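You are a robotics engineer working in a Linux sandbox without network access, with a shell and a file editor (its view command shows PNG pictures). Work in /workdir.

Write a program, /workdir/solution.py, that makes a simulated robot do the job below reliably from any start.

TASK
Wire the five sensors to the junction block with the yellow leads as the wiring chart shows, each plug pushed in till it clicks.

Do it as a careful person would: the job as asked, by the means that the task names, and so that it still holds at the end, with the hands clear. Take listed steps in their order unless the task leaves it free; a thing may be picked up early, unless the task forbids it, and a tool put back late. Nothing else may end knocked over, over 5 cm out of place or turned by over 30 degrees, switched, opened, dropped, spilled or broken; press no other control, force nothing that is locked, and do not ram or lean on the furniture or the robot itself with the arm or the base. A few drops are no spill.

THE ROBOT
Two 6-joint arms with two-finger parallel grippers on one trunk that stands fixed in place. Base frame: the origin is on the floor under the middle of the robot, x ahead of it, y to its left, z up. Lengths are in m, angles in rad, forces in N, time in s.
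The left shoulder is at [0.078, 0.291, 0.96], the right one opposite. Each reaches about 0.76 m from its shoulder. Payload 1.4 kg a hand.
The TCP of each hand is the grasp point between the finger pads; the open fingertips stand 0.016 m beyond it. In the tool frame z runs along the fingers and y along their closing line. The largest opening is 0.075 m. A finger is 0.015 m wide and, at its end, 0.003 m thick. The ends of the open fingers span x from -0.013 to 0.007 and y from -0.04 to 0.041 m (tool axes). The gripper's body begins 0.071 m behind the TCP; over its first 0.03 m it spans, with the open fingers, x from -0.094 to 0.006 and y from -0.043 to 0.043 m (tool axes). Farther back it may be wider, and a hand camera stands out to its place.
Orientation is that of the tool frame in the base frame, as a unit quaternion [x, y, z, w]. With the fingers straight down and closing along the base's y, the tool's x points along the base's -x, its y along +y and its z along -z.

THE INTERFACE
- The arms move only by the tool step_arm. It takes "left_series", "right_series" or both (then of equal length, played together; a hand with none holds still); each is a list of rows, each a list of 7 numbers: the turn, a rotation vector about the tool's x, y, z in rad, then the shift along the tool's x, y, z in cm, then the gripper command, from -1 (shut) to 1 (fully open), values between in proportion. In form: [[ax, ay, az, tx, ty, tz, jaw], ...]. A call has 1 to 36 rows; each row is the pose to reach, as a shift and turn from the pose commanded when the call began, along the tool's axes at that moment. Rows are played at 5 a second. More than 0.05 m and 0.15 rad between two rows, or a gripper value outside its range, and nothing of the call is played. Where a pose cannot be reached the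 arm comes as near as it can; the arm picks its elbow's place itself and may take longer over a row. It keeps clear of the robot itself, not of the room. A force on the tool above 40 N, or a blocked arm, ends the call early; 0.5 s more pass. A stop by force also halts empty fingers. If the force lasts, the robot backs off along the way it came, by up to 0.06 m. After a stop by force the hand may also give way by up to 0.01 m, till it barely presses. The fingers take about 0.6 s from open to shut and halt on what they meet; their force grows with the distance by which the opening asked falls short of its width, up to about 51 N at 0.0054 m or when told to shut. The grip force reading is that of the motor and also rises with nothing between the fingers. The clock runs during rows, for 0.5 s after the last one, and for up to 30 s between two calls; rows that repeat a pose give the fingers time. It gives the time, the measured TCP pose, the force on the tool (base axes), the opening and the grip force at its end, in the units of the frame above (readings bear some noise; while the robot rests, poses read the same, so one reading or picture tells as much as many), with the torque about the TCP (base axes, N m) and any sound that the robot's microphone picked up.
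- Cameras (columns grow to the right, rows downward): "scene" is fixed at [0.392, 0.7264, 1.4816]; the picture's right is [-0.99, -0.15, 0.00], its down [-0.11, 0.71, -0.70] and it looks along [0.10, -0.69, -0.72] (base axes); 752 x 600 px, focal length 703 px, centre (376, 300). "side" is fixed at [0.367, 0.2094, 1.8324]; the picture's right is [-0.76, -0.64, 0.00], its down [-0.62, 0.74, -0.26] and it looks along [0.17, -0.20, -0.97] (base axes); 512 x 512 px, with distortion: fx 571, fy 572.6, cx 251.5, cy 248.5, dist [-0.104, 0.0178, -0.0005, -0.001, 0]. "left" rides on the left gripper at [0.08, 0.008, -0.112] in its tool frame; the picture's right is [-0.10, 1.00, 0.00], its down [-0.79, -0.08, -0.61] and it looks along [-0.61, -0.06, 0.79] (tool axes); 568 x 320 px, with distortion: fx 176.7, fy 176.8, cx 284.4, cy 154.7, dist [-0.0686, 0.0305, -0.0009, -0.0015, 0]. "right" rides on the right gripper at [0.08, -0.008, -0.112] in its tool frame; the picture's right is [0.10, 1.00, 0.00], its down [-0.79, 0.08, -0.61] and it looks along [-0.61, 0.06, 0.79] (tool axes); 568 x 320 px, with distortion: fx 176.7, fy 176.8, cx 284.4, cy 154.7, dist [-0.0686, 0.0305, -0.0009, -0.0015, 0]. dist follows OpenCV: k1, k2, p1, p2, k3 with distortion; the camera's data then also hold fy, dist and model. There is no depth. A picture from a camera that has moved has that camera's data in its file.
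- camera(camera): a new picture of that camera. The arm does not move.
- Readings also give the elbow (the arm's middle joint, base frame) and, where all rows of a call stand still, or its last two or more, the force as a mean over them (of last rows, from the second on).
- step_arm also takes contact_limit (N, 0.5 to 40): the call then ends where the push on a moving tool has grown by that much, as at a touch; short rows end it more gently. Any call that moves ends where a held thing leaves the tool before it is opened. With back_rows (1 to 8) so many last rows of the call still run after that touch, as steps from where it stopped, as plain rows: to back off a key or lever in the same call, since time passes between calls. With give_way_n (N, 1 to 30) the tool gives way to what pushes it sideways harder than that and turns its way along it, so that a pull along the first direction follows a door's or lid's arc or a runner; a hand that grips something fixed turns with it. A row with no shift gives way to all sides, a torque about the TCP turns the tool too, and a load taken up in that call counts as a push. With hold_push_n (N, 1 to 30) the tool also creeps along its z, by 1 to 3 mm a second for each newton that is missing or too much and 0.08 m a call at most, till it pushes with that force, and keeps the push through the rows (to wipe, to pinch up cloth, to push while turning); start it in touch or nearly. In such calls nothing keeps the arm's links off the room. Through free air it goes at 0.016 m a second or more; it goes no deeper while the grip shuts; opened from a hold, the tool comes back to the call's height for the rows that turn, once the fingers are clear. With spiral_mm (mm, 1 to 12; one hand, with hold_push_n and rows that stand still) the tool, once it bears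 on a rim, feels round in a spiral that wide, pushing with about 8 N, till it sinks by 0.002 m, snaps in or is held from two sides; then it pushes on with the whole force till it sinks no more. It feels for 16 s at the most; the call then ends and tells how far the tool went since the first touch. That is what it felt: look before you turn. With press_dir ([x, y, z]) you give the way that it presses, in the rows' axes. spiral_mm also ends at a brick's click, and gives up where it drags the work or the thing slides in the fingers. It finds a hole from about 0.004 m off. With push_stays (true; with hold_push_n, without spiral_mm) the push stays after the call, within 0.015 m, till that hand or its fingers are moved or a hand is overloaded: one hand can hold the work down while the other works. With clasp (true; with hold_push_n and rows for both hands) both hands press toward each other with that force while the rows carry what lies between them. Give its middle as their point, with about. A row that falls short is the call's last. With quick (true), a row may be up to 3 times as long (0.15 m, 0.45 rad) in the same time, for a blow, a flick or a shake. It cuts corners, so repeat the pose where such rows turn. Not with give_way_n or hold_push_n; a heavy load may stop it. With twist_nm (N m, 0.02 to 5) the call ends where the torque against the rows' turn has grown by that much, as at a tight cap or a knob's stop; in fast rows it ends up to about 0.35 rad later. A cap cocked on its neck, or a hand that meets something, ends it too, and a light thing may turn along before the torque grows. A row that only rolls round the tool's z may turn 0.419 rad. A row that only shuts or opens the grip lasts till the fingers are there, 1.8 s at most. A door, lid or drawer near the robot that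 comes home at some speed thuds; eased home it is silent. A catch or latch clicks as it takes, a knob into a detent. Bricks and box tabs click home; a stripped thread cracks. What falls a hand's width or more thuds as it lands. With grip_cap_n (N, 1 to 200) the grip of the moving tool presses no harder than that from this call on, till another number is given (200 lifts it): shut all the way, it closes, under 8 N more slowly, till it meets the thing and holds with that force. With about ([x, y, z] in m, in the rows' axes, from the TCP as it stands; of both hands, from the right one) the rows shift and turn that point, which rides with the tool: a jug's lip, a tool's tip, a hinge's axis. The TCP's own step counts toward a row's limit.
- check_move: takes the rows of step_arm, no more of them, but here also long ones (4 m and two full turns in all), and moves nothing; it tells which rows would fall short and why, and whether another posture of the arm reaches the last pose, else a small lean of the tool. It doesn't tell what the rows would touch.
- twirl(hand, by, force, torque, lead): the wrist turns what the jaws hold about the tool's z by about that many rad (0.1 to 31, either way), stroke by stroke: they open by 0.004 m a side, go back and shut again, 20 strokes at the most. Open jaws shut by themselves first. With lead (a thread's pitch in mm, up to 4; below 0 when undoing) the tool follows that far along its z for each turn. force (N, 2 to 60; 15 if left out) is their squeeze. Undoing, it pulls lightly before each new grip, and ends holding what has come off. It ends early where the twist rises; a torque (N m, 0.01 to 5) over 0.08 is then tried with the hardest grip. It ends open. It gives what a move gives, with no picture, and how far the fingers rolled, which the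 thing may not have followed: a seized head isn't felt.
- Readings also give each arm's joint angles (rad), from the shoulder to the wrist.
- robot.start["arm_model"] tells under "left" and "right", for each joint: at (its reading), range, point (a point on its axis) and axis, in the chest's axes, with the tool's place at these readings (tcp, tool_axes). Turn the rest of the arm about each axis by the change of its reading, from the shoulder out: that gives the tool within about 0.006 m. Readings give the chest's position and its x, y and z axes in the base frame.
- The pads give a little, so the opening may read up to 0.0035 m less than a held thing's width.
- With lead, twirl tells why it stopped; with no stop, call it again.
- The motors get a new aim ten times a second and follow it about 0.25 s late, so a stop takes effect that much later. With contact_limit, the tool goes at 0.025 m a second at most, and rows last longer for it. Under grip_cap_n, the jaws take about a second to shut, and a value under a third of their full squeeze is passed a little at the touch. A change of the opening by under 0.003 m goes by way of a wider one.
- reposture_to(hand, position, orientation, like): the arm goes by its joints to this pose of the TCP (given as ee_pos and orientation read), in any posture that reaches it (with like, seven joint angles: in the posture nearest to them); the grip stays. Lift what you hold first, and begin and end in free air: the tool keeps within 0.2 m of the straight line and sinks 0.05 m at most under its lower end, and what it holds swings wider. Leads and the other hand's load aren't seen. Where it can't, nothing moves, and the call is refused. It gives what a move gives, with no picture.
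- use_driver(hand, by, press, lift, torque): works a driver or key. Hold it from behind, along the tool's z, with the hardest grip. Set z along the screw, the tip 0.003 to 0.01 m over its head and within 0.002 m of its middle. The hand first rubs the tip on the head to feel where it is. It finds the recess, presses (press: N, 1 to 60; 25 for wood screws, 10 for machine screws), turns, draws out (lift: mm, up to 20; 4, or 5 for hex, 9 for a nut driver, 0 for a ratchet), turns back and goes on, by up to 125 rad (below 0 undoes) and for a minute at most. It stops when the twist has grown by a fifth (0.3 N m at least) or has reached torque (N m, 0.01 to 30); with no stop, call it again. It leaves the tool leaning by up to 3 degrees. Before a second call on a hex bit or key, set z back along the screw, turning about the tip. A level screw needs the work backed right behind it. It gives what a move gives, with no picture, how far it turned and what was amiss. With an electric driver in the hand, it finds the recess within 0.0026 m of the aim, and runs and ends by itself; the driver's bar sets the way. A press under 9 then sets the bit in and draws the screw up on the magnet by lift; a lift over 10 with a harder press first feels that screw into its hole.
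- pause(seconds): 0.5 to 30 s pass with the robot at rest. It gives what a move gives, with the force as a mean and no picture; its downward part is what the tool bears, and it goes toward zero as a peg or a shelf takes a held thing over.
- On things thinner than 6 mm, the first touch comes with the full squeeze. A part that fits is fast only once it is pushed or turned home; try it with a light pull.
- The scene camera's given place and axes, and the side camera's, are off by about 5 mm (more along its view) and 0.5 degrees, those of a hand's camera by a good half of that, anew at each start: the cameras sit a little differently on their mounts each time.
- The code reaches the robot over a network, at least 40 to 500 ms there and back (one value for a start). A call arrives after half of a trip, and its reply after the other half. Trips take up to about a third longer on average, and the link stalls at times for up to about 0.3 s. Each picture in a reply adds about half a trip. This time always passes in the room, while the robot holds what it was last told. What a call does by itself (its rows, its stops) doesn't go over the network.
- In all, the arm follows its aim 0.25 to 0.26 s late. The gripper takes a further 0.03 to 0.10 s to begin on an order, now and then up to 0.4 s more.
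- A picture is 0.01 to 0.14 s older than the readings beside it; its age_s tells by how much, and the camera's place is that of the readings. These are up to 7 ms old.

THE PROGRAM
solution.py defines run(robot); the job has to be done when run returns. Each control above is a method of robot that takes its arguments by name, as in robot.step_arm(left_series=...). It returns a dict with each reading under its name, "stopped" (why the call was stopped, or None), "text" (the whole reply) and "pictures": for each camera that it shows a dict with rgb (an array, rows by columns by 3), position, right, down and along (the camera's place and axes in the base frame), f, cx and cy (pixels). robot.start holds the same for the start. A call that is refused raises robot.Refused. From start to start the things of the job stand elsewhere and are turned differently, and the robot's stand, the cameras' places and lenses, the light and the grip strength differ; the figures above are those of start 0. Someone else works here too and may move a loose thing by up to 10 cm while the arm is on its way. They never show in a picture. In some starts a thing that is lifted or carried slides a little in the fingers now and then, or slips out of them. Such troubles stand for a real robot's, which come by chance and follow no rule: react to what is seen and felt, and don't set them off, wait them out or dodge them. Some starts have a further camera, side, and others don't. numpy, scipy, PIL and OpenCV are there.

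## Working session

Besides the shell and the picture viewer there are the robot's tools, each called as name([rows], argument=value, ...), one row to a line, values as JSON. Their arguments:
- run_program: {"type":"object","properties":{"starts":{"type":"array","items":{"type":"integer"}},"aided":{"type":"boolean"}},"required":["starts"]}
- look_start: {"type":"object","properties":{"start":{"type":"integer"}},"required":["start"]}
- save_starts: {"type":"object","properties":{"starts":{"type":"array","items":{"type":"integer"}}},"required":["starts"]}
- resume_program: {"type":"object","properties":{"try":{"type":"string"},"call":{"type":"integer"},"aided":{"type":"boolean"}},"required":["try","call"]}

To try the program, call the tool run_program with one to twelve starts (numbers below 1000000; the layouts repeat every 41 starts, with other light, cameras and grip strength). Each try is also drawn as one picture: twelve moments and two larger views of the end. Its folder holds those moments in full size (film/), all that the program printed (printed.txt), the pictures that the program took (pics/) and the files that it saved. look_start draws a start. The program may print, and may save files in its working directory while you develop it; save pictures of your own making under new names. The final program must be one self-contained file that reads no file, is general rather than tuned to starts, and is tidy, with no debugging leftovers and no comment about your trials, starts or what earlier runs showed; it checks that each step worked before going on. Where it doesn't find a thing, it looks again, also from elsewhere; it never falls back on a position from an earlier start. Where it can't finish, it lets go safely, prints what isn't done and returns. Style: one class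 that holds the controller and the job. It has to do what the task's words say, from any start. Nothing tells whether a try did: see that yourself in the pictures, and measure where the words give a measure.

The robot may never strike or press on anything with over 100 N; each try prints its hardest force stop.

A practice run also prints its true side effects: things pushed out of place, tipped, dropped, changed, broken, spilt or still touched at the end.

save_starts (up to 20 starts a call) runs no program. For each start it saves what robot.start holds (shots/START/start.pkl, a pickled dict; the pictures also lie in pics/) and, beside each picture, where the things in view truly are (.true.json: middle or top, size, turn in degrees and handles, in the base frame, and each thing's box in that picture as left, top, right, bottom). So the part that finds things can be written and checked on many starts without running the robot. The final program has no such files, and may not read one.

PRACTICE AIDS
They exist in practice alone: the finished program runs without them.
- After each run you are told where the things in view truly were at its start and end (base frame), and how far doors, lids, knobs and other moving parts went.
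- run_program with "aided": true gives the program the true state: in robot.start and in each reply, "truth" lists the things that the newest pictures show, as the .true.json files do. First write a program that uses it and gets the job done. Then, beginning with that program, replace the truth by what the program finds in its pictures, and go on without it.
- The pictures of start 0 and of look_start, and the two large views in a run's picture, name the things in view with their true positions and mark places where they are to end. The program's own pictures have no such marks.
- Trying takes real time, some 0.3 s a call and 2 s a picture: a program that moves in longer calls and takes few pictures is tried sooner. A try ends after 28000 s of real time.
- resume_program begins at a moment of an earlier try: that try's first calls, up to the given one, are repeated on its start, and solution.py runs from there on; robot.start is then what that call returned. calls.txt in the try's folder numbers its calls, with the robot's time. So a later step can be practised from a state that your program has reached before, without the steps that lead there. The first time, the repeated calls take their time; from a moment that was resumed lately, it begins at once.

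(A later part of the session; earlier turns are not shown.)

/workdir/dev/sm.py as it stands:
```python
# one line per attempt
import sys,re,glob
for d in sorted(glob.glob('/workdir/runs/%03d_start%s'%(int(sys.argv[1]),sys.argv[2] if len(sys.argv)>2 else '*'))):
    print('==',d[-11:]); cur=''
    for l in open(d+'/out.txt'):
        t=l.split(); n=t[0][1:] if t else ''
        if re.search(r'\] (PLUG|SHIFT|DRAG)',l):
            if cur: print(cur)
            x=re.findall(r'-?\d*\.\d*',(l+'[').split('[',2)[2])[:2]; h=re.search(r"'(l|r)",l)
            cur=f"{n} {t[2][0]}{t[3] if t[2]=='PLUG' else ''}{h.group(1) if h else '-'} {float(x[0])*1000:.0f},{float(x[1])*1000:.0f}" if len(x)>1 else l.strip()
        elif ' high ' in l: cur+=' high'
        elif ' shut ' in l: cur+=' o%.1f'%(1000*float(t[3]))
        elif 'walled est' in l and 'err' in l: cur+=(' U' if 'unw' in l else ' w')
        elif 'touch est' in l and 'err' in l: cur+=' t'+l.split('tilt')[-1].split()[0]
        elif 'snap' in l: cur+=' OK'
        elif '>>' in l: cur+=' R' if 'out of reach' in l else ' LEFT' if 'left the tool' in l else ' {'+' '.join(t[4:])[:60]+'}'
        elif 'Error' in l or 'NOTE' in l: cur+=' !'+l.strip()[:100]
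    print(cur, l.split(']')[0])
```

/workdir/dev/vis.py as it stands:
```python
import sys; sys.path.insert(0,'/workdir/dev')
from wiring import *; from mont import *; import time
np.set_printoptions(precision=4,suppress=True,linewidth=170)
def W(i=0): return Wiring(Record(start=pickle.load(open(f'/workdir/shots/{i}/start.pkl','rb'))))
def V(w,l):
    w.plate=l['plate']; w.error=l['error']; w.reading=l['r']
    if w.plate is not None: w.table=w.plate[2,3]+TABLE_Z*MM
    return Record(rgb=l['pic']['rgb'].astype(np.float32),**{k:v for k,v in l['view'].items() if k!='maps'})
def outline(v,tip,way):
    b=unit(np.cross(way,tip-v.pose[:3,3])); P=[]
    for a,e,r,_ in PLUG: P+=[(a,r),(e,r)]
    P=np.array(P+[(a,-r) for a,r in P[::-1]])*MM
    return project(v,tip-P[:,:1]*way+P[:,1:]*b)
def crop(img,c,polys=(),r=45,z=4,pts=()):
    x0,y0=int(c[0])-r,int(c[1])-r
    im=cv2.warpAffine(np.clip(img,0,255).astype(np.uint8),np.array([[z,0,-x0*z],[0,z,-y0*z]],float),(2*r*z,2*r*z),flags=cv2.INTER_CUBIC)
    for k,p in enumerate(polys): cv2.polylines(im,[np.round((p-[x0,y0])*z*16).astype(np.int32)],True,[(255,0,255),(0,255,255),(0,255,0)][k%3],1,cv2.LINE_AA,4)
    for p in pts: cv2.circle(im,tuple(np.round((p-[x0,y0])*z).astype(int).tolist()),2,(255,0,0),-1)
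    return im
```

run_program(starts=[0,13,14,18,6,3,5,7,9,11,19,4], aided=true)

```text
start 0: the program ran to its end; ended at 1624 s after 841 calls; force stops 0; side effects: none; picture: runs/037_start0/film.png
truly, at the start (base frame, m): sensor lead middle [0.532, 0.096, 0.743]; sensor plug middle [0.506, 0.372, 0.747], turned -171.0 degrees; sensor plug middle [0.557, -0.18, 0.747], turned 17.0 degrees; sensor lead middle [0.594, -0.066, 0.743]; sensor plug middle [0.583, 0.2, 0.747], turned 19.0 degrees; sensor plug middle [0.59, -0.336, 0.747], turned 11.0 degrees; sensor lead middle [0.631, -0.052, 0.743]; sensor plug middle [0.63, 0.225, 0.747], turned 6.0 degrees; sensor plug middle [0.631, -0.33, 0.747], turned 4.0 degrees; sensor lead middle [0.575, 0.084, 0.744]; sensor plug middle [0.543, 0.359, 0.747], turned 1.0 degrees; sensor plug middle [0.611, -0.19, 0.747], turned -87.0 degrees; sensor lead middle [0.72, -0.034, 0.743]; sensor plug middle [0.751, 0.241, 0.747], turned -5.0 degrees; sensor plug middle [0.69, -0.31, 0.747], turned -6.0 degrees; foot bush middle [0.447, -0.558, 0.755], turned 180.0 degrees
truly, at the end (base frame, m): sensor lead middle [0.555, 0.109, 0.809]; sensor plug middle [0.466, 0.155, 0.793], turned -45.0 degrees; sensor plug middle [0.465, 0.073, 0.785], turned 180.0 degrees; sensor lead middle [0.547, 0.078, 0.815]; sensor plug middle [0.467, 0.225, 0.793], turned -90.0 degrees; sensor plug middle [0.464, -0.052, 0.785], turned -180.0 degrees; sensor lead middle [0.545, -0.135, 0.868]; sensor plug middle [0.464, -0.01, 0.785], turned 0.0 degrees; sensor plug middle [0.467, -0.285, 0.793], turned -135.0 degrees; sensor lead middle [0.544, -0.107, 0.823]; sensor plug middle [0.464, -0.094, 0.785],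 turned -1.0 degrees; sensor plug middle [0.467, -0.195, 0.793], turned -46.0 degrees; sensor lead middle [0.544, 0.158, 0.809]; sensor plug middle [0.467, 0.295, 0.793], turned -136.0 degrees; sensor plug middle [0.465, 0.032, 0.787], turned 138.0 degrees
All five sensors are wired.

start 13: the program ran to its end; ended at 1782 s after 878 calls; force stops 0; side effects: none; picture: runs/037_start13/film.png
truly, at the start (base frame, m): sensor lead middle [0.544, -0.013, 0.743]; sensor plug middle [0.539, 0.265, 0.747], turned 2.0 degrees; sensor plug middle [0.549, -0.29, 0.747], turned 1.0 degrees; sensor lead middle [0.57, -0.168, 0.743]; sensor plug middle [0.587, 0.109, 0.747], turned -3.0 degrees; sensor plug middle [0.552, -0.445, 0.747], turned -3.0 degrees; sensor lead middle [0.616, -0.001, 0.743]; sensor plug middle [0.615, 0.276, 0.747], turned 7.0 degrees; sensor plug middle [0.599, -0.277, 0.747], turned -8.0 degrees; sensor lead middle [0.644, -0.108, 0.743]; sensor plug middle [0.677, 0.167, 0.747], turned -96.0 degrees; sensor plug middle [0.612, -0.383, 0.747], turned -14.0 degrees; sensor lead middle [0.67, 0.073, 0.743]; sensor plug middle [0.644, 0.348, 0.747], turned -7.0 degrees; sensor plug middle [0.687, -0.203, 0.747], turned -10.0 degrees; pump cover middle [0.15, 0.765, 0.747], turned -5.0 degrees
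truly, at the end (base frame, m): sensor lead middle [0.522, 0.008, 0.798]; sensor plug middle [0.467, 0.105, 0.794], turned -136.0 degrees; sensor plug middle [0.463, 0.024, 0.785], turned 179.0 degrees; sensor lead middle [0.551, -0.188, 0.824]; sensor plug middle [0.465, -0.144, 0.785], turned -23.0 degrees; sensor plug middle [0.466, -0.245, 0.793], turned -90.0 degrees; sensor lead middle [0.545, 0.031, 0.822]; sensor plug middle [0.466, 0.175, 0.794], turned 0.0 degrees; sensor plug middle [0.464, -0.103, 0.785], turned -180.0 degrees; sensor lead middle [0.347, -0.38, 0.674]; sensor plug middle [0.464, -0.335, 0.795], turned -142.0 degrees; sensor lead middle [0.598, 0.022, 0.743]; sensor plug middle [0.65, 0.294, 0.747], turned 1.0 degrees; sensor plug middle [0.547, -0.249, 0.747], turned 2.0 degrees; pump cover middle [0.15, 0.765, 0.747], turned -5.0 degrees; pump housing middle [-0.05, 0.835, 0.799], turned 0.0 degrees
Not plugged in: port 2, port 3, the blue sensor.

start 14: the program ran to its end; ended at 2170 s after 1182 calls; force stops 0; side effects: none; picture: runs/037_start14/film.png
truly, at the start (base frame, m): sensor lead middle [0.501, 0.113, 0.744]; sensor plug middle [0.491, 0.389, 0.747], turned -4.0 degrees; sensor plug middle [0.514, -0.163, 0.747], turned -36.0 degrees; sensor lead middle [0.503, 0.017, 0.744]; sensor plug middle [0.52, 0.293, 0.747], turned 2.0 degrees; sensor plug middle [0.497, -0.26, 0.747], turned 8.0 degrees; sensor lead middle [0.512, 0.091, 0.744]; sensor plug middle [0.563, 0.363, 0.747], turned 38.0 degrees; sensor plug middle [0.464, -0.182, 0.747], turned -4.0 degrees; sensor lead middle [0.639, -0.052, 0.743]; sensor plug middle [0.667, 0.224, 0.747], turned 4.0 degrees; sensor plug middle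 [0.603, -0.327, 0.747], turned -3.0 degrees; sensor lead middle [0.705, 0.064, 0.743]; sensor plug middle [0.678, 0.34, 0.747], turned 10.0 degrees; sensor plug middle [0.732, -0.212, 0.747], turned 10.0 degrees; foot bush middle [0.397, -0.508, 0.755], turned 180.0 degrees
truly, at the end (base frame, m): sensor lead middle [0.461, 0.11, 0.79]; sensor plug middle [0.416, 0.205, 0.793], turned -137.0 degrees; sensor plug middle [0.413, 0.125, 0.785], turned 175.0 degrees; sensor lead middle [0.478, 0.106, 0.81]; sensor plug middle [0.415, -0.002, 0.785], turned -11.0 degrees; sensor plug middle [0.417, 0.274, 0.794], turned -177.0 degrees; sensor lead middle [0.482, -0.048, 0.824]; sensor plug middle [0.414, -0.044, 0.785], turned -133.0 degrees; sensor plug middle [0.416, -0.144, 0.795], turned -135.0 degrees; sensor lead middle [0.499, -0.09, 0.848]; sensor plug middle [0.414, 0.04, 0.786], turned 0.0 degrees; sensor plug middle [0.417, -0.235, 0.793], turned -136.0 degrees; sensor lead middle [0.463, -0.047, 0.814]; sensor plug middle [0.416, 0.082, 0.785], turned -135.0 degrees; sensor plug middle [0.308, -0.18, 0.751], turned -29.0 degrees
Traceback (most recent call last):
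  File "/workdir/dev/lab.py", line 101, in run
    try: f(w)
         ~^^^
  File "solution.py", line 4, in job
    if w.plate is None: w.work()
                        ~~~~~~^^
  File "/workdir/dev/wiring.py", line 1916, in work
    self.wire()
    ~~~~~~~~~^^
  File "/workdir/dev/wiring.py", line 1893, in wire
    views = self.inspect()
  File "/workdir/dev/lab.py", line 43, in inspect
    if s.calls>getattr(s,'cap',1150): raise TimeoutError('call cap')
                                      ^^^^^^^^^^^^^^^^^^^^^^^^^^^^^^
TimeoutError: call cap

start 18: the program ran to its end; ended at 1248 s after 744 calls; force stops 0; side effects: none; picture: runs/037_start18/film.png
truly, at the start (base frame, m): sensor lead middle [0.446, 0.021, 0.743]; sensor plug middle [0.455, 0.298, 0.747], turned -3.0 degrees; sensor plug middle [0.439, -0.256, 0.747], turned -2.0 degrees; sensor lead middle [0.449, 0.052, 0.744]; sensor plug middle [0.397, 0.324, 0.747], turned -93.0 degrees; sensor plug middle [0.519, -0.214, 0.747], turned -71.0 degrees; sensor lead middle [0.564, -0.13, 0.745]; sensor plug middle [0.503, 0.139, 0.747], turned -164.0 degrees; sensor plug middle [0.61, -0.403, 0.747], turned 11.0 degrees; sensor lead middle [0.518, -0.15, 0.744]; sensor plug middle [0.556, 0.123, 0.747], turned -116.0 degrees; sensor plug middle [0.472, -0.422, 0.747], turned -12.0 degrees; sensor lead middle [0.541, 0.028, 0.744]; sensor plug middle [0.524, 0.304, 0.747], turned -1.0 degrees; sensor plug middle [0.551, -0.249, 0.747], turned -169.0 degrees; foot bush middle [0.347, -0.608, 0.755], turned 180.0 degrees
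truly, at the end (base frame, m): sensor lead middle [0.413, -0.005, 0.797]; sensor plug middle [0.367, 0.104, 0.793], turned -135.0 degrees; sensor plug middle [0.364, 0.024, 0.785], turned 177.0 degrees; sensor lead middle [0.423, -0.118, 0.798]; sensor plug middle [0.364, -0.144, 0.785], turned 56.0 degrees; sensor plug middle [0.367, -0.245, 0.794], turned -116.0 degrees; sensor lead middle [0.435, 0.076, 0.822]; sensor plug middle [0.368, 0.245, 0.793], turned 135.0 degrees; sensor plug middle [0.365, -0.018, 0.785], turned -135.0 degrees; sensor lead middle [0.436, -0.011, 0.812]; sensor plug middle [0.367, 0.174, 0.793], turned -91.0 degrees; sensor plug middle [0.365, -0.103, 0.785], turned 170.0 degrees; sensor lead middle [0.427, -0.149, 0.826]; sensor plug middle [0.364, -0.06, 0.785], turned -44.0 degrees; sensor plug middle [0.367, -0.334, 0.794], turned -16.0 degrees; pump cover middle [0.05, 0.765, 0.747], turned -5.0 degrees
All five sensors are wired.

start 6: the program ran to its end; ended at 1728 s after 1037 calls; force stops 1, the hardest at 40 N; side effects: none; picture: runs/037_start6/film.png
truly, at the start (base frame, m): sensor lead middle [0.512, 0.033, 0.745]; sensor plug middle [0.518, 0.311, 0.747], turned 176.0 degrees; sensor plug middle [0.515, -0.244, 0.747], turned -3.0 degrees; sensor lead middle [0.56, -0.042, 0.744]; sensor plug middle [0.591, 0.233, 0.747], turned -1.0 degrees; sensor plug middle [0.554, -0.318, 0.747], turned 19.0 degrees; sensor lead middle [0.548, 0.12, 0.743]; sensor plug middle [0.528, 0.397, 0.747], turned 6.0 degrees; sensor plug middle [0.569, -0.156, 0.747], turned 3.0 degrees; sensor lead middle [0.647, -0.109, 0.743]; sensor plug middle [0.678, 0.166, 0.747], turned -5.0 degrees; sensor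 plug middle [0.616, -0.385, 0.747], turned -6.0 degrees; sensor lead middle [0.757, -0.043, 0.743]; sensor plug middle [0.791, 0.232, 0.747], turned -6.0 degrees; sensor plug middle [0.723, -0.318, 0.747], turned -7.0 degrees; foot bush middle [0.447, -0.558, 0.755], turned 180.0 degrees
truly, at the end (base frame, m): sensor lead middle [0.46, 0.029, 0.809]; sensor plug middle [0.466, 0.155, 0.795], turned -142.0 degrees; sensor plug middle [0.463, 0.075, 0.786], turned -143.0 degrees; sensor lead middle [0.527, -0.111, 0.803]; sensor plug middle [0.464, -0.094, 0.785], turned -134.0 degrees; sensor plug middle [0.466, -0.195, 0.794], turned -89.0 degrees; sensor lead middle [0.539, 0.085, 0.805]; sensor plug middle [0.466, 0.225, 0.794], turned -2.0 degrees; sensor plug middle [0.465, -0.052, 0.786], turned -178.0 degrees; sensor lead middle [0.539, -0.133, 0.804]; sensor plug middle [0.464, -0.01, 0.786], turned -1.0 degrees; sensor plug middle [0.466, -0.285, 0.794], turned -136.0 degrees; sensor lead middle [0.548, 0.151, 0.859]; sensor plug middle [0.466, 0.295, 0.793], turned -90.0 degrees; sensor plug middle [0.465, 0.032, 0.785], turned -180.0 degrees; pump cover middle [0.15, 0.815, 0.747], turned -5.0 degrees
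All five sensors are wired.

start 3: the program ran to its end; ended at 923 s after 518 calls; force stops 0; side effects: none; picture: runs/037_start3/film.png
truly, at the start (base frame, m): sensor lead middle [0.394, 0.126, 0.743]; sensor plug middle [0.402, 0.402, 0.747], turned -2.0 degrees; sensor plug middle [0.379, -0.15, 0.747], turned -4.0 degrees; sensor lead middle [0.368, 0.036, 0.743]; sensor plug middle [0.371, 0.314, 0.747], turned 6.0 degrees; sensor plug middle [0.365, -0.241, 0.747], turned 1.0 degrees; sensor lead middle [0.44, -0.054, 0.744]; sensor plug middle [0.381, 0.217, 0.747], turned -86.0 degrees; sensor plug middle [0.506, -0.323, 0.747], turned 20.0 degrees; sensor lead middle [0.563, -0.06, 0.744]; sensor plug middle [0.501, 0.207, 0.747], turned -12.0 degrees; sensor plug middle [0.583, -0.335, 0.747], turned 3.0 degrees; sensor lead middle [0.516, -0.024, 0.743]; sensor plug middle [0.567, 0.248, 0.747], turned -16.0 degrees; sensor plug middle [0.458, -0.295, 0.747], turned -107.0 degrees; wiring chart middle [0.718, 0.036, 0.873], turned -98.0 degrees
truly, at the end (base frame, m): sensor lead middle [0.394, -0.055, 0.799]; sensor plug middle [0.314, -0.044, 0.785], turned 46.0 degrees; sensor plug middle [0.317, -0.145, 0.793], turned -135.0 degrees; sensor lead middle [0.349, 0.108, 0.79]; sensor plug middle [0.316, 0.205, 0.793], turned -179.0 degrees; sensor plug middle [0.314, 0.125, 0.785], turned -134.0 degrees; sensor lead middle [0.371, 0.091, 0.808]; sensor plug middle [0.317, 0.274, 0.794], turned -168.0 degrees; sensor plug middle [0.314, -0.002, 0.785], turned 90.0 degrees; sensor lead middle [0.377, 0.168, 0.823]; sensor plug middle [0.318, 0.345, 0.793], turned 135.0 degrees; sensor plug middle [0.315, 0.082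, 0.785], turned -168.0 degrees; sensor lead middle [0.381, -0.064, 0.817]; sensor plug middle [0.315, 0.04, 0.786], turned -67.0 degrees; sensor plug middle [0.317, -0.235, 0.793], turned 0.0 degrees; foot bush middle [0.297, -0.553, 0.755], turned 180.0 degrees
All five sensors are wired.

start 5: the program ran to its end; ended at 917 s after 598 calls; force stops 0; side effects: none; picture: runs/037_start5/film.png
truly, at the start (base frame, m): sensor lead middle [0.48, 0.232, 0.743]; sensor plug middle [0.495, 0.509, 0.747], turned -2.0 degrees; sensor plug middle [0.465, -0.045, 0.747], turned -3.0 degrees; sensor lead middle [0.515, 0.144, 0.743]; sensor plug middle [0.527, 0.421, 0.747], turned -2.0 degrees; sensor plug middle [0.503, -0.133, 0.747], turned -2.0 degrees; sensor lead middle [0.585, 0.218, 0.743]; sensor plug middle [0.612, 0.494, 0.747], turned -3.0 degrees; sensor plug middle [0.558, -0.058, 0.747], turned -2.0 degrees; sensor lead middle [0.622, 0.093, 0.743]; sensor plug middle [0.623, 0.37, 0.747], turned 1.0 degrees; sensor plug middle [0.62, -0.185, 0.747], turned 0.0 degrees; sensor lead middle [0.55, 0.078, 0.743]; sensor plug middle [0.557, 0.355, 0.747], turned -1.0 degrees; sensor plug middle [0.544, -0.199, 0.747], turned -1.0 degrees; foot bush middle [0.397, -0.408, 0.755], turned 180.0 degrees
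truly, at the end (base frame, m): sensor lead middle [0.503, 0.253, 0.818]; sensor plug middle [0.417, 0.305, 0.793], turned -45.0 degrees; sensor plug middle [0.415, 0.224, 0.785], turned 179.0 degrees; sensor lead middle [0.463, 0.07, 0.797]; sensor plug middle [0.413, 0.056, 0.785], turned 5.0 degrees; sensor plug middle [0.416, -0.045, 0.794], turned -45.0 degrees; sensor lead middle [0.381, 0.055, 0.863]; sensor plug middle [0.413, 0.141, 0.786], turned 1.0 degrees; sensor plug middle [0.416, -0.134, 0.794], turned -91.0 degrees; sensor lead middle [0.501, 0.306, 0.858]; sensor plug middle [0.418, 0.445, 0.793], turned -90.0 degrees; sensor plug middle [0.414, 0.182, 0.785], turned -169.0 degrees; sensor lead middle [0.501, 0.224, 0.843]; sensor plug middle [0.417, 0.375, 0.793], turned -89.0 degrees; sensor plug middle [0.414, 0.098, 0.785], turned -180.0 degrees
All five sensors are wired.

start 7: the program ran to its end; ended at 944 s after 591 calls; force stops 0; side effects: none; picture: runs/037_start7/film.png
truly, at the start (base frame, m): sensor lead middle [0.396, 0.021, 0.743]; sensor plug middle [0.425, 0.296, 0.747], turned -103.0 degrees; sensor plug middle [0.387, -0.256, 0.747], turned 167.0 degrees; sensor lead middle [0.413, 0.147, 0.743]; sensor plug middle [0.394, 0.424, 0.747], turned 7.0 degrees; sensor plug middle [0.432, -0.129, 0.747], turned 12.0 degrees; sensor lead middle [0.47, 0.097, 0.743]; sensor plug middle [0.477, 0.373, 0.747], turned 3.0 degrees; sensor plug middle [0.477, -0.178, 0.747], turned -3.0 degrees; sensor lead middle [0.517, 0.032, 0.743]; sensor plug middle [0.498, 0.306, 0.747], turned -2.0 degrees; sensor plug middle [0.539, -0.242, 0.747], turned 10.0 degrees; sensor lead middle [0.517, 0.138, 0.745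]; sensor plug middle [0.444, 0.403, 0.747], turned 7.0 degrees; sensor plug middle [0.568, -0.13, 0.747], turned 3.0 degrees; spacer sleeve middle [0.342, -0.458, 0.767], turned 180.0 degrees
truly, at the end (base frame, m): sensor lead middle [0.35, 0.146, 0.852]; sensor plug middle [0.316, 0.255, 0.794], turned -90.0 degrees; sensor plug middle [0.314, 0.174, 0.785], turned -135.0 degrees; sensor lead middle [0.394, -0.012, 0.788]; sensor plug middle [0.314, 0.006, 0.785], turned 46.0 degrees; sensor plug middle [0.317, -0.095, 0.793], turned 0.0 degrees; sensor lead middle [0.382, 0.158, 0.805]; sensor plug middle [0.317, 0.324, 0.793], turned -45.0 degrees; sensor plug middle [0.314, 0.048, 0.785], turned -101.0 degrees; sensor lead middle [0.404, 0.262, 0.848]; sensor plug middle [0.317, 0.394, 0.793], turned -79.0 degrees; sensor plug middle [0.315, 0.132, 0.785], turned -145.0 degrees; sensor lead middle [0.37, 0.008, 0.813]; sensor plug middle [0.315, 0.09, 0.785], turned -10.0 degrees; sensor plug middle [0.317, -0.183, 0.793], turned 55.0 degrees; foot bush middle [0.297, -0.503, 0.755], turned 180.0 degrees
All five sensors are wired.

start 9: the program ran to its end; ended at 1025 s after 566 calls; force stops 0; side effects: none; picture: runs/037_start9/film.png
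truly, at the start (base frame, m): sensor lead middle [0.364, 0.139, 0.745]; sensor plug middle [0.379, 0.409, 0.747], turned 13.0 degrees; sensor plug middle [0.317, -0.132, 0.747], turned 179.0 degrees; sensor lead middle [0.323, 0.117, 0.749]; sensor plug middle [0.333, 0.385, 0.747], turned -15.0 degrees; sensor plug middle [0.429, -0.126, 0.747], turned -135.0 degrees; sensor lead middle [0.373, -0.031, 0.743]; sensor plug middle [0.415, 0.242, 0.747], turned -6.0 degrees; sensor plug middle [0.343, -0.304, 0.747], turned -1.0 degrees; sensor lead middle [0.369, 0.058, 0.743]; sensor plug middle [0.41, 0.331, 0.747], turned 5.0 degrees; sensor plug middle [0.319, -0.214, 0.747], turned -4.0 degrees; sensor lead middle [0.517, -0.059, 0.743]; sensor plug middle [0.492, 0.217, 0.747], turned 6.0 degrees; sensor plug middle [0.542, -0.335, 0.747], turned 6.0 degrees; spacer sleeve middle [0.292, -0.508, 0.767], turned 180.0 degrees
truly, at the end (base frame, m): sensor lead middle [0.318, 0.086, 0.812]; sensor plug middle [0.267, 0.204, 0.794], turned 11.0 degrees; sensor plug middle [0.265, 0.124, 0.786], turned -173.0 degrees; sensor lead middle [0.325, -0.062, 0.819]; sensor plug middle [0.264, 0.04, 0.785], turned 67.0 degrees; sensor plug middle [0.267, -0.234, 0.793], turned -153.0 degrees; sensor lead middle [0.329, 0.1, 0.81]; sensor plug middle [0.267, 0.274, 0.793], turned -69.0 degrees; sensor plug middle [0.263, -0.002, 0.785], turned -112.0 degrees; sensor lead middle [0.344, -0.064, 0.792]; sensor plug middle [0.263, -0.045, 0.785], turned -56.0 degrees; sensor plug middle [0.267, -0.145, 0.793], turned -57.0 degrees; sensor lead middle [0.349, 0.216, 0.864]; sensor plug middle [0.267, 0.345, 0.794], turned -113.0 degrees; sensor plug middle [0.264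, 0.083, 0.785], turned -100.0 degrees; foot bush middle [0.247, -0.553, 0.755], turned 180.0 degrees
All five sensors are wired.

start 11: the program ran to its end; ended at 1227 s after 631 calls; force stops 1, the hardest at 40 N; side effects: none; picture: runs/037_start11/film.png
truly, at the start (base frame, m): sensor lead middle [0.388, 0.074, 0.743]; sensor plug middle [0.38, 0.351, 0.747], turned 3.0 degrees; sensor plug middle [0.396, -0.203, 0.747], turned 2.0 degrees; sensor lead middle [0.408, 0.178, 0.743]; sensor plug middle [0.371, 0.449, 0.747], turned 25.0 degrees; sensor plug middle [0.408, -0.098, 0.747], turned 3.0 degrees; sensor lead middle [0.444, 0.242, 0.743]; sensor plug middle [0.423, 0.519, 0.747], turned 11.0 degrees; sensor plug middle [0.475, -0.033, 0.747], turned 12.0 degrees; sensor lead middle [0.542, 0.054, 0.743]; sensor plug middle [0.52, 0.33, 0.747], turned 6.0 degrees; sensor plug middle [0.565, -0.222, 0.747], turned 5.0 degrees; sensor lead middle [0.508, 0.119, 0.743]; sensor plug middle [0.496, 0.396, 0.747], turned 3.0 degrees; sensor plug middle [0.52, -0.158, 0.747], turned 3.0 degrees; spacer sleeve middle [0.342, -0.408, 0.767], turned 180.0 degrees
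truly, at the end (base frame, m): sensor lead middle [0.389, 0.236, 0.814]; sensor plug middle [0.317, 0.305, 0.794], turned -179.0 degrees; sensor plug middle [0.314, 0.224, 0.785], turned -123.0 degrees; sensor lead middle [0.386, 0.047, 0.795]; sensor plug middle [0.313, 0.055, 0.786], turned 1.0 degrees; sensor plug middle [0.317, -0.045, 0.793], turned -35.0 degrees; sensor lead middle [0.391, 0.228, 0.8]; sensor plug middle [0.317, 0.375, 0.794], turned -45.0 degrees; sensor plug middle [0.314, 0.098, 0.785], turned -180.0 degrees; sensor lead middle [0.397, 0.309, 0.866]; sensor plug middle [0.318, 0.445, 0.793], turned -134.0 degrees; sensor plug middle [0.314, 0.182, 0.786], turned -100.0 degrees; sensor lead middle [0.39, 0.024, 0.806]; sensor plug middle [0.314, 0.139, 0.785], turned -3.0 degrees; sensor plug middle [0.317, -0.134, 0.794], turned -90.0 degrees; guide bush middle [0.297, -0.498, 0.753], turned 180.0 degrees
All five sensors are wired.

start 19: the program ran to its end; ended at 1937 s after 1245 calls; force stops 0; side effects: none; picture: runs/037_start19/film.png
truly, at the start (base frame, m): sensor lead middle [0.392, -0.011, 0.745]; sensor plug middle [0.375, 0.264, 0.747], turned -177.0 degrees; sensor plug middle [0.393, -0.288, 0.747], turned -3.0 degrees; sensor lead middle [0.401, 0.063, 0.745]; sensor plug middle [0.396, 0.34, 0.747], turned -175.0 degrees; sensor plug middle [0.383, -0.213, 0.747], turned -13.0 degrees; sensor lead middle [0.466, 0.097, 0.743]; sensor plug middle [0.436, 0.372, 0.747], turned 7.0 degrees; sensor plug middle [0.496, -0.179, 0.747], turned 7.0 degrees; sensor lead middle [0.424, -0.032, 0.743]; sensor plug middle [0.41, 0.245, 0.747], turned 6.0 degrees; sensor plug middle [0.438, -0.309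, 0.747], turned 4.0 degrees; sensor lead middle [0.594, 0.073, 0.744]; sensor plug middle [0.642, 0.346, 0.747], turned -12.0 degrees; sensor plug middle [0.547, -0.2, 0.747], turned 171.0 degrees; wiring chart middle [0.678, 0.006, 0.873], turned -92.0 degrees
truly, at the end (base frame, m): sensor lead middle [0.35, 0.059, 0.806]; sensor plug middle [0.316, 0.155, 0.794], turned -91.0 degrees; sensor plug middle [0.313, 0.074, 0.785], turned -93.0 degrees; sensor lead middle [0.349, -0.052, 0.81]; sensor plug middle [0.314, -0.093, 0.785], turned 38.0 degrees; sensor plug middle [0.316, -0.193, 0.794], turned -136.0 degrees; sensor lead middle [0.393, -0.12, 0.814]; sensor plug middle [0.314, -0.01, 0.786], turned -34.0 degrees; sensor plug middle [0.317, -0.285, 0.793], turned -36.0 degrees; sensor lead middle [0.388, 0.082, 0.793]; sensor plug middle [0.316, 0.225, 0.794], turned -45.0 degrees; sensor plug middle [0.314, -0.052, 0.786], turned -168.0 degrees; sensor lead middle [0.389, 0.071, 0.793]; sensor plug middle [0.476, 0.211, 0.752], turned -7.0 degrees; sensor plug middle [0.314, 0.031, 0.785], turned -37.0 degrees; foot bush middle [0.297, -0.558, 0.755], turned 180.0 degrees
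Traceback (most recent call last):
  File "/workdir/dev/lab.py", line 101, in run
    try: f(w)
         ~^^^
  File "solution.py", line 4, in job
    if w.plate is None: w.work()
                        ~~~~~~^^
  File "/workdir/dev/wiring.py", line 1916, in work
    self.wire()
    ~~~~~~~~~^^
  File "/workdir/dev/wiring.py", line 1893, in wire
    views = self.inspect()
  File "/workdir/dev/lab.py", line 43, in inspect
    if s.calls>getattr(s,'cap',1150): raise TimeoutError('call cap')
                                      ^^^^^^^^^^^^^^^^^^^^^^^^^^^^^^
TimeoutError: call cap

start 4: the program ran to its end; ended at 2244 s after 951 calls; force stops 0; side effects: none; picture: runs/037_start4/film.png
truly, at the start (base frame, m): sensor lead middle [0.488, 0.157, 0.743]; sensor plug middle [0.494, 0.43, 0.747], turned 6.0 degrees; sensor plug middle [0.486, -0.115, 0.747], turned 19.0 degrees; sensor lead middle [0.51, -0.017, 0.744]; sensor plug middle [0.463, 0.255, 0.747], turned -82.0 degrees; sensor plug middle [0.547, -0.291, 0.747], turned 8.0 degrees; sensor lead middle [0.581, 0.063, 0.743]; sensor plug middle [0.584, 0.341, 0.747], turned 0.0 degrees; sensor plug middle [0.578, -0.214, 0.747], turned 0.0 degrees; sensor lead middle [0.609, 0.152, 0.743]; sensor plug middle [0.623, 0.429, 0.747], turned -2.0 degrees; sensor plug middle [0.594, -0.124, 0.747], turned -3.0 degrees; sensor lead middle [0.676, 0.181, 0.745]; sensor plug middle [0.649, 0.457, 0.747], turned 6.0 degrees; sensor plug middle [0.699, -0.093, 0.747], turned -179.0 degrees; foot bush middle [0.397, -0.458, 0.755], turned 180.0 degrees
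truly, at the end (base frame, m): sensor lead middle [0.483, 0.223, 0.81]; sensor plug middle [0.416, 0.256, 0.795], turned -131.0 degrees; sensor plug middle [0.414, 0.174, 0.785], turned -169.0 degrees; sensor lead middle [0.502, -0.009, 0.84]; sensor plug middle [0.414, 0.006, 0.785], turned 0.0 degrees; sensor plug middle [0.417, -0.095, 0.794], turned -91.0 degrees; sensor lead middle [0.49, 0.201, 0.816]; sensor plug middle [0.416, 0.326, 0.793], turned -88.0 degrees; sensor plug middle [0.415, 0.048, 0.786], turned -179.0 degrees; sensor lead middle [0.498, -0.035, 0.838]; sensor plug middle [0.414, 0.09, 0.786], turned 0.0 degrees; sensor plug middle [0.416, -0.185, 0.793], turned -91.0 degrees; sensor lead middle [0.561, 0.221, 0.792]; sensor plug middle [0.417, 0.394, 0.793], turned 1.0 degrees; sensor plug middle [0.744, 0.043, 0.748], turned 37.0 degrees; foot bush middle [0.397, -0.503, 0.755], turned 180.0 degrees
Not plugged in: port 2.
```

```bash
cd /workdir; python dev/ck.py 37; python dev/sm.py 37 13;  python dev/sm.py 37 14; python dev/sm.py 37 19; python dev/sm.py 37 4
```

```text
037_start0 GOOD 5 10   calls 841 PLUG:10 SHIFT:17 tow:1
037_start11 GOOD 5 10   calls 631 PLUG:12 SHIFT:1 ASIDE:2 thud:1 left the tool:2 force on:1
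037_start13 BAD 5 6 [[-1, 9], [-1]] {(-1, -275, 23), (82, -189, -25), (-154, -316, -359), (185, 354, -25)} calls 878 PLUG:20 SHIFT:8 DRAG:5 pop:1 thud:2 FALSE:23
037_start14 BAD 0 0   calls imeoutError: PLUG:20 SHIFT:7 DRAG:1 ASIDE:5 tow:1 pop:2 left the tool:4 WRONGMATE:1 FALSE:10 Traceback:1
037_start18 GOOD 5 10   calls 744 PLUG:12 SHIFT:1 ASIDE:2 left the tool:2
037_start19 BAD 0 0   calls imeoutError: PLUG:10 SHIFT:2 ASIDE:1 Traceback:1
037_start3 GOOD 5 10   calls 518 PLUG:10
037_start4 BAD 5 9 [[-1, 5]] {(329, -47, -24)} calls 951 PLUG:14 SHIFT:3 DRAG:21 tow:1 left the tool:2
037_start5 GOOD 5 10   calls 598 PLUG:10
037_start6 GOOD 5 10   calls 1037 PLUG:15 SHIFT:8 ASIDE:1 tow:1 pop:2 thud:2 left the tool:2 force on:1 WRONGMATE:2
037_start7 GOOD 5 10   calls 591 PLUG:11 ASIDE:1 left the tool:1
037_start9 GOOD 5 10   calls 566 PLUG:10 SHIFT:1
== 037_start13
30 P0r 85,-227 high o12.1 w t2 OK
86 P7l 86,350 o12.2 w t2 OK
130 P4l 122,163 o12.4 w t4 OK
176 P8r 99,-387 o12.2 w t1 OK
228 P3r 136,-214 o12.8 w t3 OK
284 P6l 144,324 o12.4 w t2 OK
333 S- 211,221 high o12.9
355 P2l 85,264 o12.6 w t0 OK
401 P9r 157,-292 o12.2 w t0 OK
448 S- 223,-140 o12.9 {heard: pop, thud, thud}
469 P2r -140,-378
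478 P2r -134,-366
495 S- -132,-359
510 D- -132,-359
525 P2r -141,-368
542 P2r -141,-368
559 S- -142,-368
574 D- -141,-367
589 P2r -141,-365 high o7.0
620 P2r -141,-368 high o6.5
648 S- -141,-365
663 D- -141,-367
678 P2r -141,-366
695 P2r -141,-367 high o8.2
724 S- -140,-367
739 D- -141,-367
754 P2r -141,-368 high o6.8
782 P2r -141,-367 high o8.3
809 S- -140,-365
824 D- -141,-366
839 P2r -141,-366
856 P2r -141,-366
873 S- -141,-368 [878 1782s
== 037_start14
28 P0r 99,-203 o12.3 w t1 OK
75 P7l 94,350 o12.0 w t1 OK
119 P4l 107,247 o12.0 w t1 OK
170 P8r 92,-321 o12.3 w t1 OK
215 P3r 48,-224 high o12.3 LEFT
241 P3r 52,-206 high o12.3 {heard: pop, pop}
290 S- 59,-248 o13.0
319 P4l 125,139 o12.0 w t1 OK ![378 708s] survey 5 UNSURE swap 253,175 0 FALSE 179,-527 FALSE 194,-507 NOTE WRONGMATE 185,-360 0 ma
378 P8r 185,-360
394 P8r 86,-248 o12.3 w t15 OK
444 P3r 177,-342 high o12.5 w t3 OK
506 P6l 87,-113 high LEFT o7.3
527 P6l 84,-136 high o8.0
556 S- 103,-159
574 D- 124,-172
590 S- 124,-171 o12.3
611 P6l 56,-156
615 P6l 60,-150 o12.5 LEFT
662 S- 87,221 o12.5
679 P6l 89,236 o12.5 w t17 t18 t17 t18 t18 t18 t18
863 P6l 88,244 o12.3 LEFT
912 S- 102,228 o12.5
931 P6l 84,242 o12.3 w t6 OK
980 S- 252,173 o13.0
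998 P2l 133,185 o12.3 w t6 OK
1045 P9r 204,-332 o12.5 w t3 OK
1097 S- 264,292 o12.7
1129 P1l 170,294 o12.3 w t1 OK !if s.calls>getattr(s,'cap',1150): raise TimeoutError('call cap') !TimeoutError: call cap 

== 037_start19
 o12.8 high o12.5
287 P0r 80,-275 o12.5 w t2 t8 t2 OK
377 P7l 58,284 high o12.2 w t2 OK
432 P4l 62,416 o12.5 w t2 OK
482 P8r 99,-134 high o12.2 w t1 OK
540 P3r 124,-294 o12.5 w t1 t2 t3 t3 t3 OK
662 P6l 100,275 o12.5 w t2 t2 t2 OK
761 P2l 121,377 o12.5 w t1 OK
812 P9r 201,-169 o12.2 w t7 t2 OK
881 S- 172,142 o12.5
899 S- 176,189 o12.8
917 P1r 249,-172 o12.2 w t12 t12 t12 OK
1012 P5l 159,173 o12.5 w t52 t84 t74 R R R t71 R R R R t71 R R R t82 R R t83 R R !if s.calls>getattr(s,'cap',1150): raise TimeoutError('call cap') !TimeoutError: call cap 

== /037_start4
 LEFT o7.5 LEFT o8.1 o7.0
97 P0r 70,-198 o12.2 w t2 OK
140 P7l 99,341 o12.2 w t1 OK
185 P4l 93,184 o12.2 w t12 OK
234 P8r 138,-370 o12.2 w t2 OK
278 P3r 164,-296 o12.5 w t3 OK
330 P6l 182,250 o12.2 w t0 OK
379 P2l 210,339 o12.5 w t3 OK
429 P9r 188,-241 o12.5 w t0 OK
472 S- 235,364 o13.0
495 P1r 138,-69
501 P1r 146,-66
517 S- 162,-56
531 D- 211,-44
547 P1l 216,-42
561 P5l 94,380 o12.2 w t1 OK
616 D- 274,-67
622 D- 274,-67
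636 D- 276,-68
652 D- 276,-68
668 D- 276,-68
684 D- 276,-68
700 D- 276,-68
716 D- 276,-68
732 D- 276,-68
748 D- 276,-68
764 D- 276,-68
780 D- 276,-68
796 D- 269,-65
812 D- 269,-72
828 S- 269,-65
842 D- 316,-74
856 D- 316,-73
874 P1l 147,73
878 P1l 205,27
892 D- 268,-10
906 D- 295,-22
920 D- 305,-29
934 D- 305,-28 [951 2240s
```

```bash
cd /workdir && cat dev/lg.sh; dev/lg.sh 37_13 440 480; cat dev/tv.py | head -40
```

```text
#!/bin/bash
# lg.sh run_start from to
r=$(printf "%03d_start%s" ${1%_*} ${1#*_})
awk -v a=$2 -v b=$3 '{n=substr($1,2)+0; if(n>=a&&n<=b){$2="";print}}' /workdir/runs/$r/out.txt | grep -vE "${4:-CHECKPOINT}" | cut -c1-${5:-140}
[440  press 9 [-2.6 -0.3 -4.8] [-0.1 0.1 7.5]
[441  press 15 [-4.6 -0.9 -8.2] [ 3.2 -0.1 12.6]
[442  >> step_arm heard: snap
[442  press 16 [ -5.6 0. -12.6] [-1.7 0.2 13.8]
[448  survey 2 sure 1s
[448  SHIFT [ 0.2229 -0.1398 -0.0255] right (yaw=(3.141592653589793), tilt=0, lean=(-0.38), back=0.028, radius=0.0065, toe=-0.0, cost=(0.570
[450  look right False [10. 25.] [-0. 0. -0.] [0. 0. 0.]
[450  pick fit [ 0.2245 -0.1372 -0.0255] [-0.0395 -0.9992 0. ] 0.7809
[452  look right False [0. 0.] [-0. 0. -0.] [0. 0. 0.]
[452  pick fit [ 0.2253 -0.1364 -0.0255] [-0.0554 -0.9985 0. ] 0.6533
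[458  landed [ 0.6 -0.5 -1.9] [ 0. -0. -0.1] [-7.8 -1.9 2.2]
[459  gentle 0.0136 [ 2. -0.5 -3.4] [ 0.1 -0.5 -0.1]
[460  shut 0.0129 55.5 [ 2.1 -0.7 -3.4] [ 0.1 -0.5 -0.1]
[467  >> step_arm heard: pop, thud, thud
[469  FAINT 2 0.049271505
[469  UNSEATED 2
[469  survey 2 sure FALSE -140,-378 margin 8 1s
[469  PLUG 2 [-0.1402 -0.378 -0.0255] [-0.1633 -0.9866 0. ] ('right', (0.0), 0.35, (0.0))
[472  look right False [15. 45.] [ 0. -0. -0.] [-0. -0. 0.]
[472  pick fit [-0.1343 -0.3657 -0.0255] [ 0.1151 -0.9934 0. ] 0.2665
[474  pick fit [-0.1336 -0.3628 -0.0255] [ 0.1262 -0.992 0. ] 0.2306
[478  survey 2 sure -134,-366:m0.43l2 FALSE -134,-366 margin 21 1s
[478  PLUG 2 [-0.1343 -0.3663 -0.0255] [ 0.1151 -0.9934 0. ] ('right', (0.0), 0.35, (0.0))
import sys; sys.path.insert(0,'/workdir/dev')
from vis import *
# tv.py cam cols run:calls  top-down montage of fixed-camera pictures
ims=[]
for r in sys.argv[3:]:
    r,_,sel=r.partition(':'); L=[l for l in load(r) if l['cam']==sys.argv[1] and l['plate'] is not None]; w=W(0)
    if not L: L=[l for l in load(r) if l['cam']=='scene' and l['plate'] is not None]
    if sel=='end': L=L[-1:]
    elif sel: sel=eval(sel); L=[l for l in L if int(l['tag'].split()[0]) in sel]
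    for l in L:
        v=V(w,l); g=np.stack(np.meshgrid(np.arange(0.40,-0.10,-0.002),np.arange(0.48,-0.46,-0.002),[-0.03],indexing='ij'),-1)[:,:,0]
        ims.append(lab(sample(v.rgb,project(v,apply(w.plate,g))).astype(np.uint8),r+' '+l['tag']))
mont(ims,int(sys.argv[2]))
```

```bash
cd /workdir && python dev/tv.py scene 1 '37_13:range(440,470)'
```

```text
(no output)
```

View /workdir/tmp/m.png

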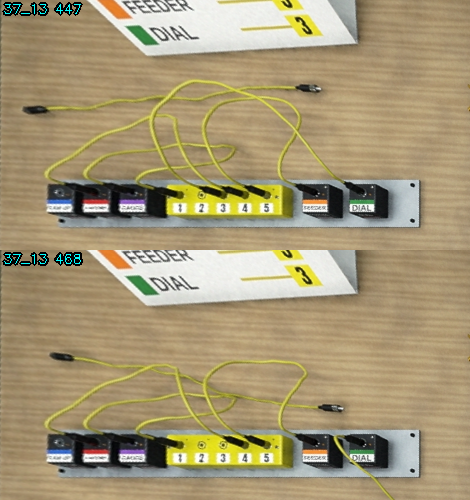

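```bash
cd /workdir && dev/lg.sh 37_14 215 292 'CHECK|press'; python dev/sm.py 37 6; grep -n -B8 -A3 -E 'pop' runs/037_start6/out.txt | cut -c1-150
```

```text
[215  survey 1 sure 1s
[215  PLUG 3 [ 0.0483 -0.2237 -0.0255] [-0.1079 -0.9942 0. ] ('right', (0.0), 0.35, (-0.13))
[217  pick fit [ 0.0509 -0.2153 -0.0255] [-0.0927 -0.9957 0. ] 0.4202
[219  pick fit [ 0.0513 -0.2146 -0.0255] [-0.0866 -0.9962 0. ] 0.4299
[222  high [-1. -0.3 3.8] [-0.1 0. 0.2]
[225  landed [-0.4 -0.8 3.9] [-0.3 0.3 0. ] [0.5 0.8 3.9]
[226  gentle 0.013 [-0.9 -0.8 4. ] [-0.3 0.4 0.1]
[227  shut 0.0123 58.0 [-0.9 -0.7 3.9] [-0.3 0.4 0.1]
[228  lifted est [30.3 0. 22.6] 70 0 tilt 90 err [-0.5 1.5 5.6] tilt 93 at [ 48. -220. -7.]
[229  seen est [33.9 -0.1 18.7] 78 0.3 tilt 98 err [-3.2 1.7 5.2] tilt 93 at [ 48. -220. -7.]
[229  pivot plan (2, 0, 0.38)
[230  >> step_arm stopped in row 8 (right hand): the held thing left the tool; the commanded pose is now the measured one
[234  ASIDE [ 0.085 -0.22 -0.0255] 0.0075
[241  survey 1 sure 1s
[241  PLUG 3 [ 0.052 -0.2057 -0.0255] [-0.1473 -0.9891 0. ] ('right', (0.0), 0.35, (0.0))
[243  pick fit [ 0.0545 -0.1974 -0.0255] [-0.0623 -0.9981 0. ] 0.4684
[245  pick fit [ 0.0544 -0.1968 -0.0255] [-0.0787 -0.9969 0. ] 0.4366
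[249  high [-0.6 -2. 5.5] [-0.3 -0. -0.1]
[252  landed [-0. -1.7 3.4] [-0.4 0.1 0. ] [4. 3.1 3.5]
[253  gentle 0.013 [-0.5 -1.8 3.2] [-0.4 0.4 0.1]
[254  shut 0.0123 51.7 [-0.5 -1.8 3.1] [-0.4 0.4 0.1]
[255  lifted est [29.2 -0. 21.2] 70 0 tilt 90 err [0.3 0.5 2.8] tilt 98 at [ 52. -201. -5.]
[256  seen est [33. -0.9 15.4] 82 0.25 tilt 102 err [-2. 1.3 3.3] tilt 98 at [ 52. -201. -5.]
[256  pivot plan (3, 0, 0.38)
[263  pivot 0.8 [] 7.2
[265  flat est [11.5 -0.9 42.7] 22 0 tilt 5
[268  walled est [29.2 -1. 34.5] 23 0.03 tilt 8
[273  over est [29.2 -1. 34.5] 23 0.03 tilt 2
[273  again est [29.6 1.1 34.3] 24 0.04 tilt 2
[273  ASIDE [ 0.085 -0.26 -0.0255] 0.0125
[274  >> step_arm heard: pop, pop
[280  FAINT 8 0.015536774
[280  UNSEATED 8
[290  survey 5 UNSURE swap 126,135 2 margin 2 FALSE 0,-84 7s
[290  SHIFT [ 0.0591 -0.2481 -0.0255] right (yaw=(0.0), tilt=0, lean=(0.0), back=0.036, radius=0.0065, toe=-0.0, cost=(0.0)) [ 0.14 -0.22 -0
[292  pick fit [ 0.0586 -0.2471 -0.0255] [-0.4723 0.8814 0. ] 0.5986
== /037_start6
30 P0r 52,-226 high o12.6 w t4 OK
86 P7l 57,356 {heard: thud} {stopped in row 2 (left hand): the force on the tool passed i} o14.8 ![115 229s] survey 6 UNSURE swap 47,393 3 61,400:m0.36l10 NOTE WRONGMATE 61,400 3 margin 3 8s
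115 P7l 61,400 ![130 275s] survey 6 UNSURE NOTE WRONGMATE 63,402 2 swap 47,395 2 margin 2 7s
130 S- 63,402 high o12.3
152 P7l 39,382 o12.6 w t2 OK
200 P4l 126,237 o12.6 w t11 t6 OK
283 P8r 99,-332 o12.6 w t2 OK
335 P3r 123,-179 o12.9 {heard: pop} w t6 OK
384 P6l 113,314 o12.6 w t1 OK
443 S- 70,96 o12.9 {heard: pop, thud}
475 S- 204,348 o12.6
504 P6l 86,379 o12.6 w t0 OK
553 P4l 70,170 o12.9 w t9 OK
614 S- 214,170 LEFT o6.2
634 S- 226,168 o11.5 LEFT
653 S- 236,168 o12.9
670 P2l 84,232 o12.6 w t7 OK
719 P9r 154,-332 o12.9 w t5 OK
765 S- 260,-300 o12.3
798 P1r 78,-303 o12.3 w t23 t30 t82
915 P1r 80,-377 o12.3 w t11 OK
967 S- 227,162 o12.0
991 P5l 78,385 o12.3 w t1 OK [1037 1727s
148-[338 596s] pick fit [ 0.1233 -0.18   -0.0255] [ 0.2588 -0.9659  0.    ] 0.6593
149-[340 599s] pick fit [ 0.1232 -0.1798 -0.0255] [ 0.2608 -0.9654  0.    ] 0.5792
150-[344 604s] landed [-0.4 -1.6 -0.2] [-0.2 -0.1 -0.1] [-5.8 -2.7  3.1]
151-[345 607s] gentle 0.0134 [ 0.5 -2.6 -0.6] [-0.7 -0.3  0. ]
152-[346 608s] shut 0.0129 31.6 [ 0.2 -2.8 -0.6] [-0.7 -0.2  0. ]
153-[347 609s] lifted est [28.4 -0.  21.9] 70 0 tilt 90 err [ 4.3  0.9 -0.4] tilt 101 at [ 121. -187.   -1.]
154-[348 609s] seen est [29.9 -0.7 16.2] 81 0.26 tilt 102 err [ 2.   1.4 -0.8] tilt 101 at [ 121. -187.   -1.]
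155-[348 609s] pivot plan (2, 0, 0.38)
156:[350 612s]    >> step_arm heard: pop
157-[359 629s] pivot 3.8 [18.8 10.8  1.1 -0.8 -2.2 -2.6] 5.2
158-[361 630s] flat est [10.3 -0.7 40.8] 22 0 tilt 0 err [-2.   0.2  3.3] tilt 8 at [29.  0. -4.]
159-[364 634s] walled est [ 9.6 -0.2 41.1] 22 0.19 tilt 2 err [-0.4  0.   1.2] tilt 9 at [35. -3. 28.]
--
192-[441 747s] CHECKPOINT None
193-[443 747s] survey 2 sure margin 24 2s
194-[443 747s] SHIFT [ 0.07    0.0962 -0.0255] left (yaw=(0.0), tilt=-0.3, lean=(0.0), back=0.028, radius=0.0065, toe=0.0018, cost=(0.3)) [ 0.085   0.
195-[445 757s] pick fit [ 0.0696  0.0968 -0.0255] [-0.9162  0.4007  0.    ] 0.5383
196-[447 759s] pick fit [ 0.0716  0.0968 -0.0255] [-0.9152  0.4029  0.    ] 0.4404
197-[454 768s] landed [-0.9  0.8 -0.8] [0.3 0.2 0.1] [-5.8  2.1  4. ]
198-[455 770s] gentle 0.0134 [ 2.4  0.2 -1.2] [-0.1 -0.5 -0. ]
199-[456 772s] shut 0.0129 32.4 [ 2.5  0.3 -1.2] [-0.1 -0.5 -0. ]
200:[463 784s]    >> step_arm heard: pop, thud
201-[463 791s] CHECKPOINT None
202-[465 791s] FAINT 6 0.025222449
203-[465 791s] UNSEATED 6
```

```bash
cd /workdir && python dev/tv.py scene 2 '37_14:range(210,380)'
```

```text
(no output)
```

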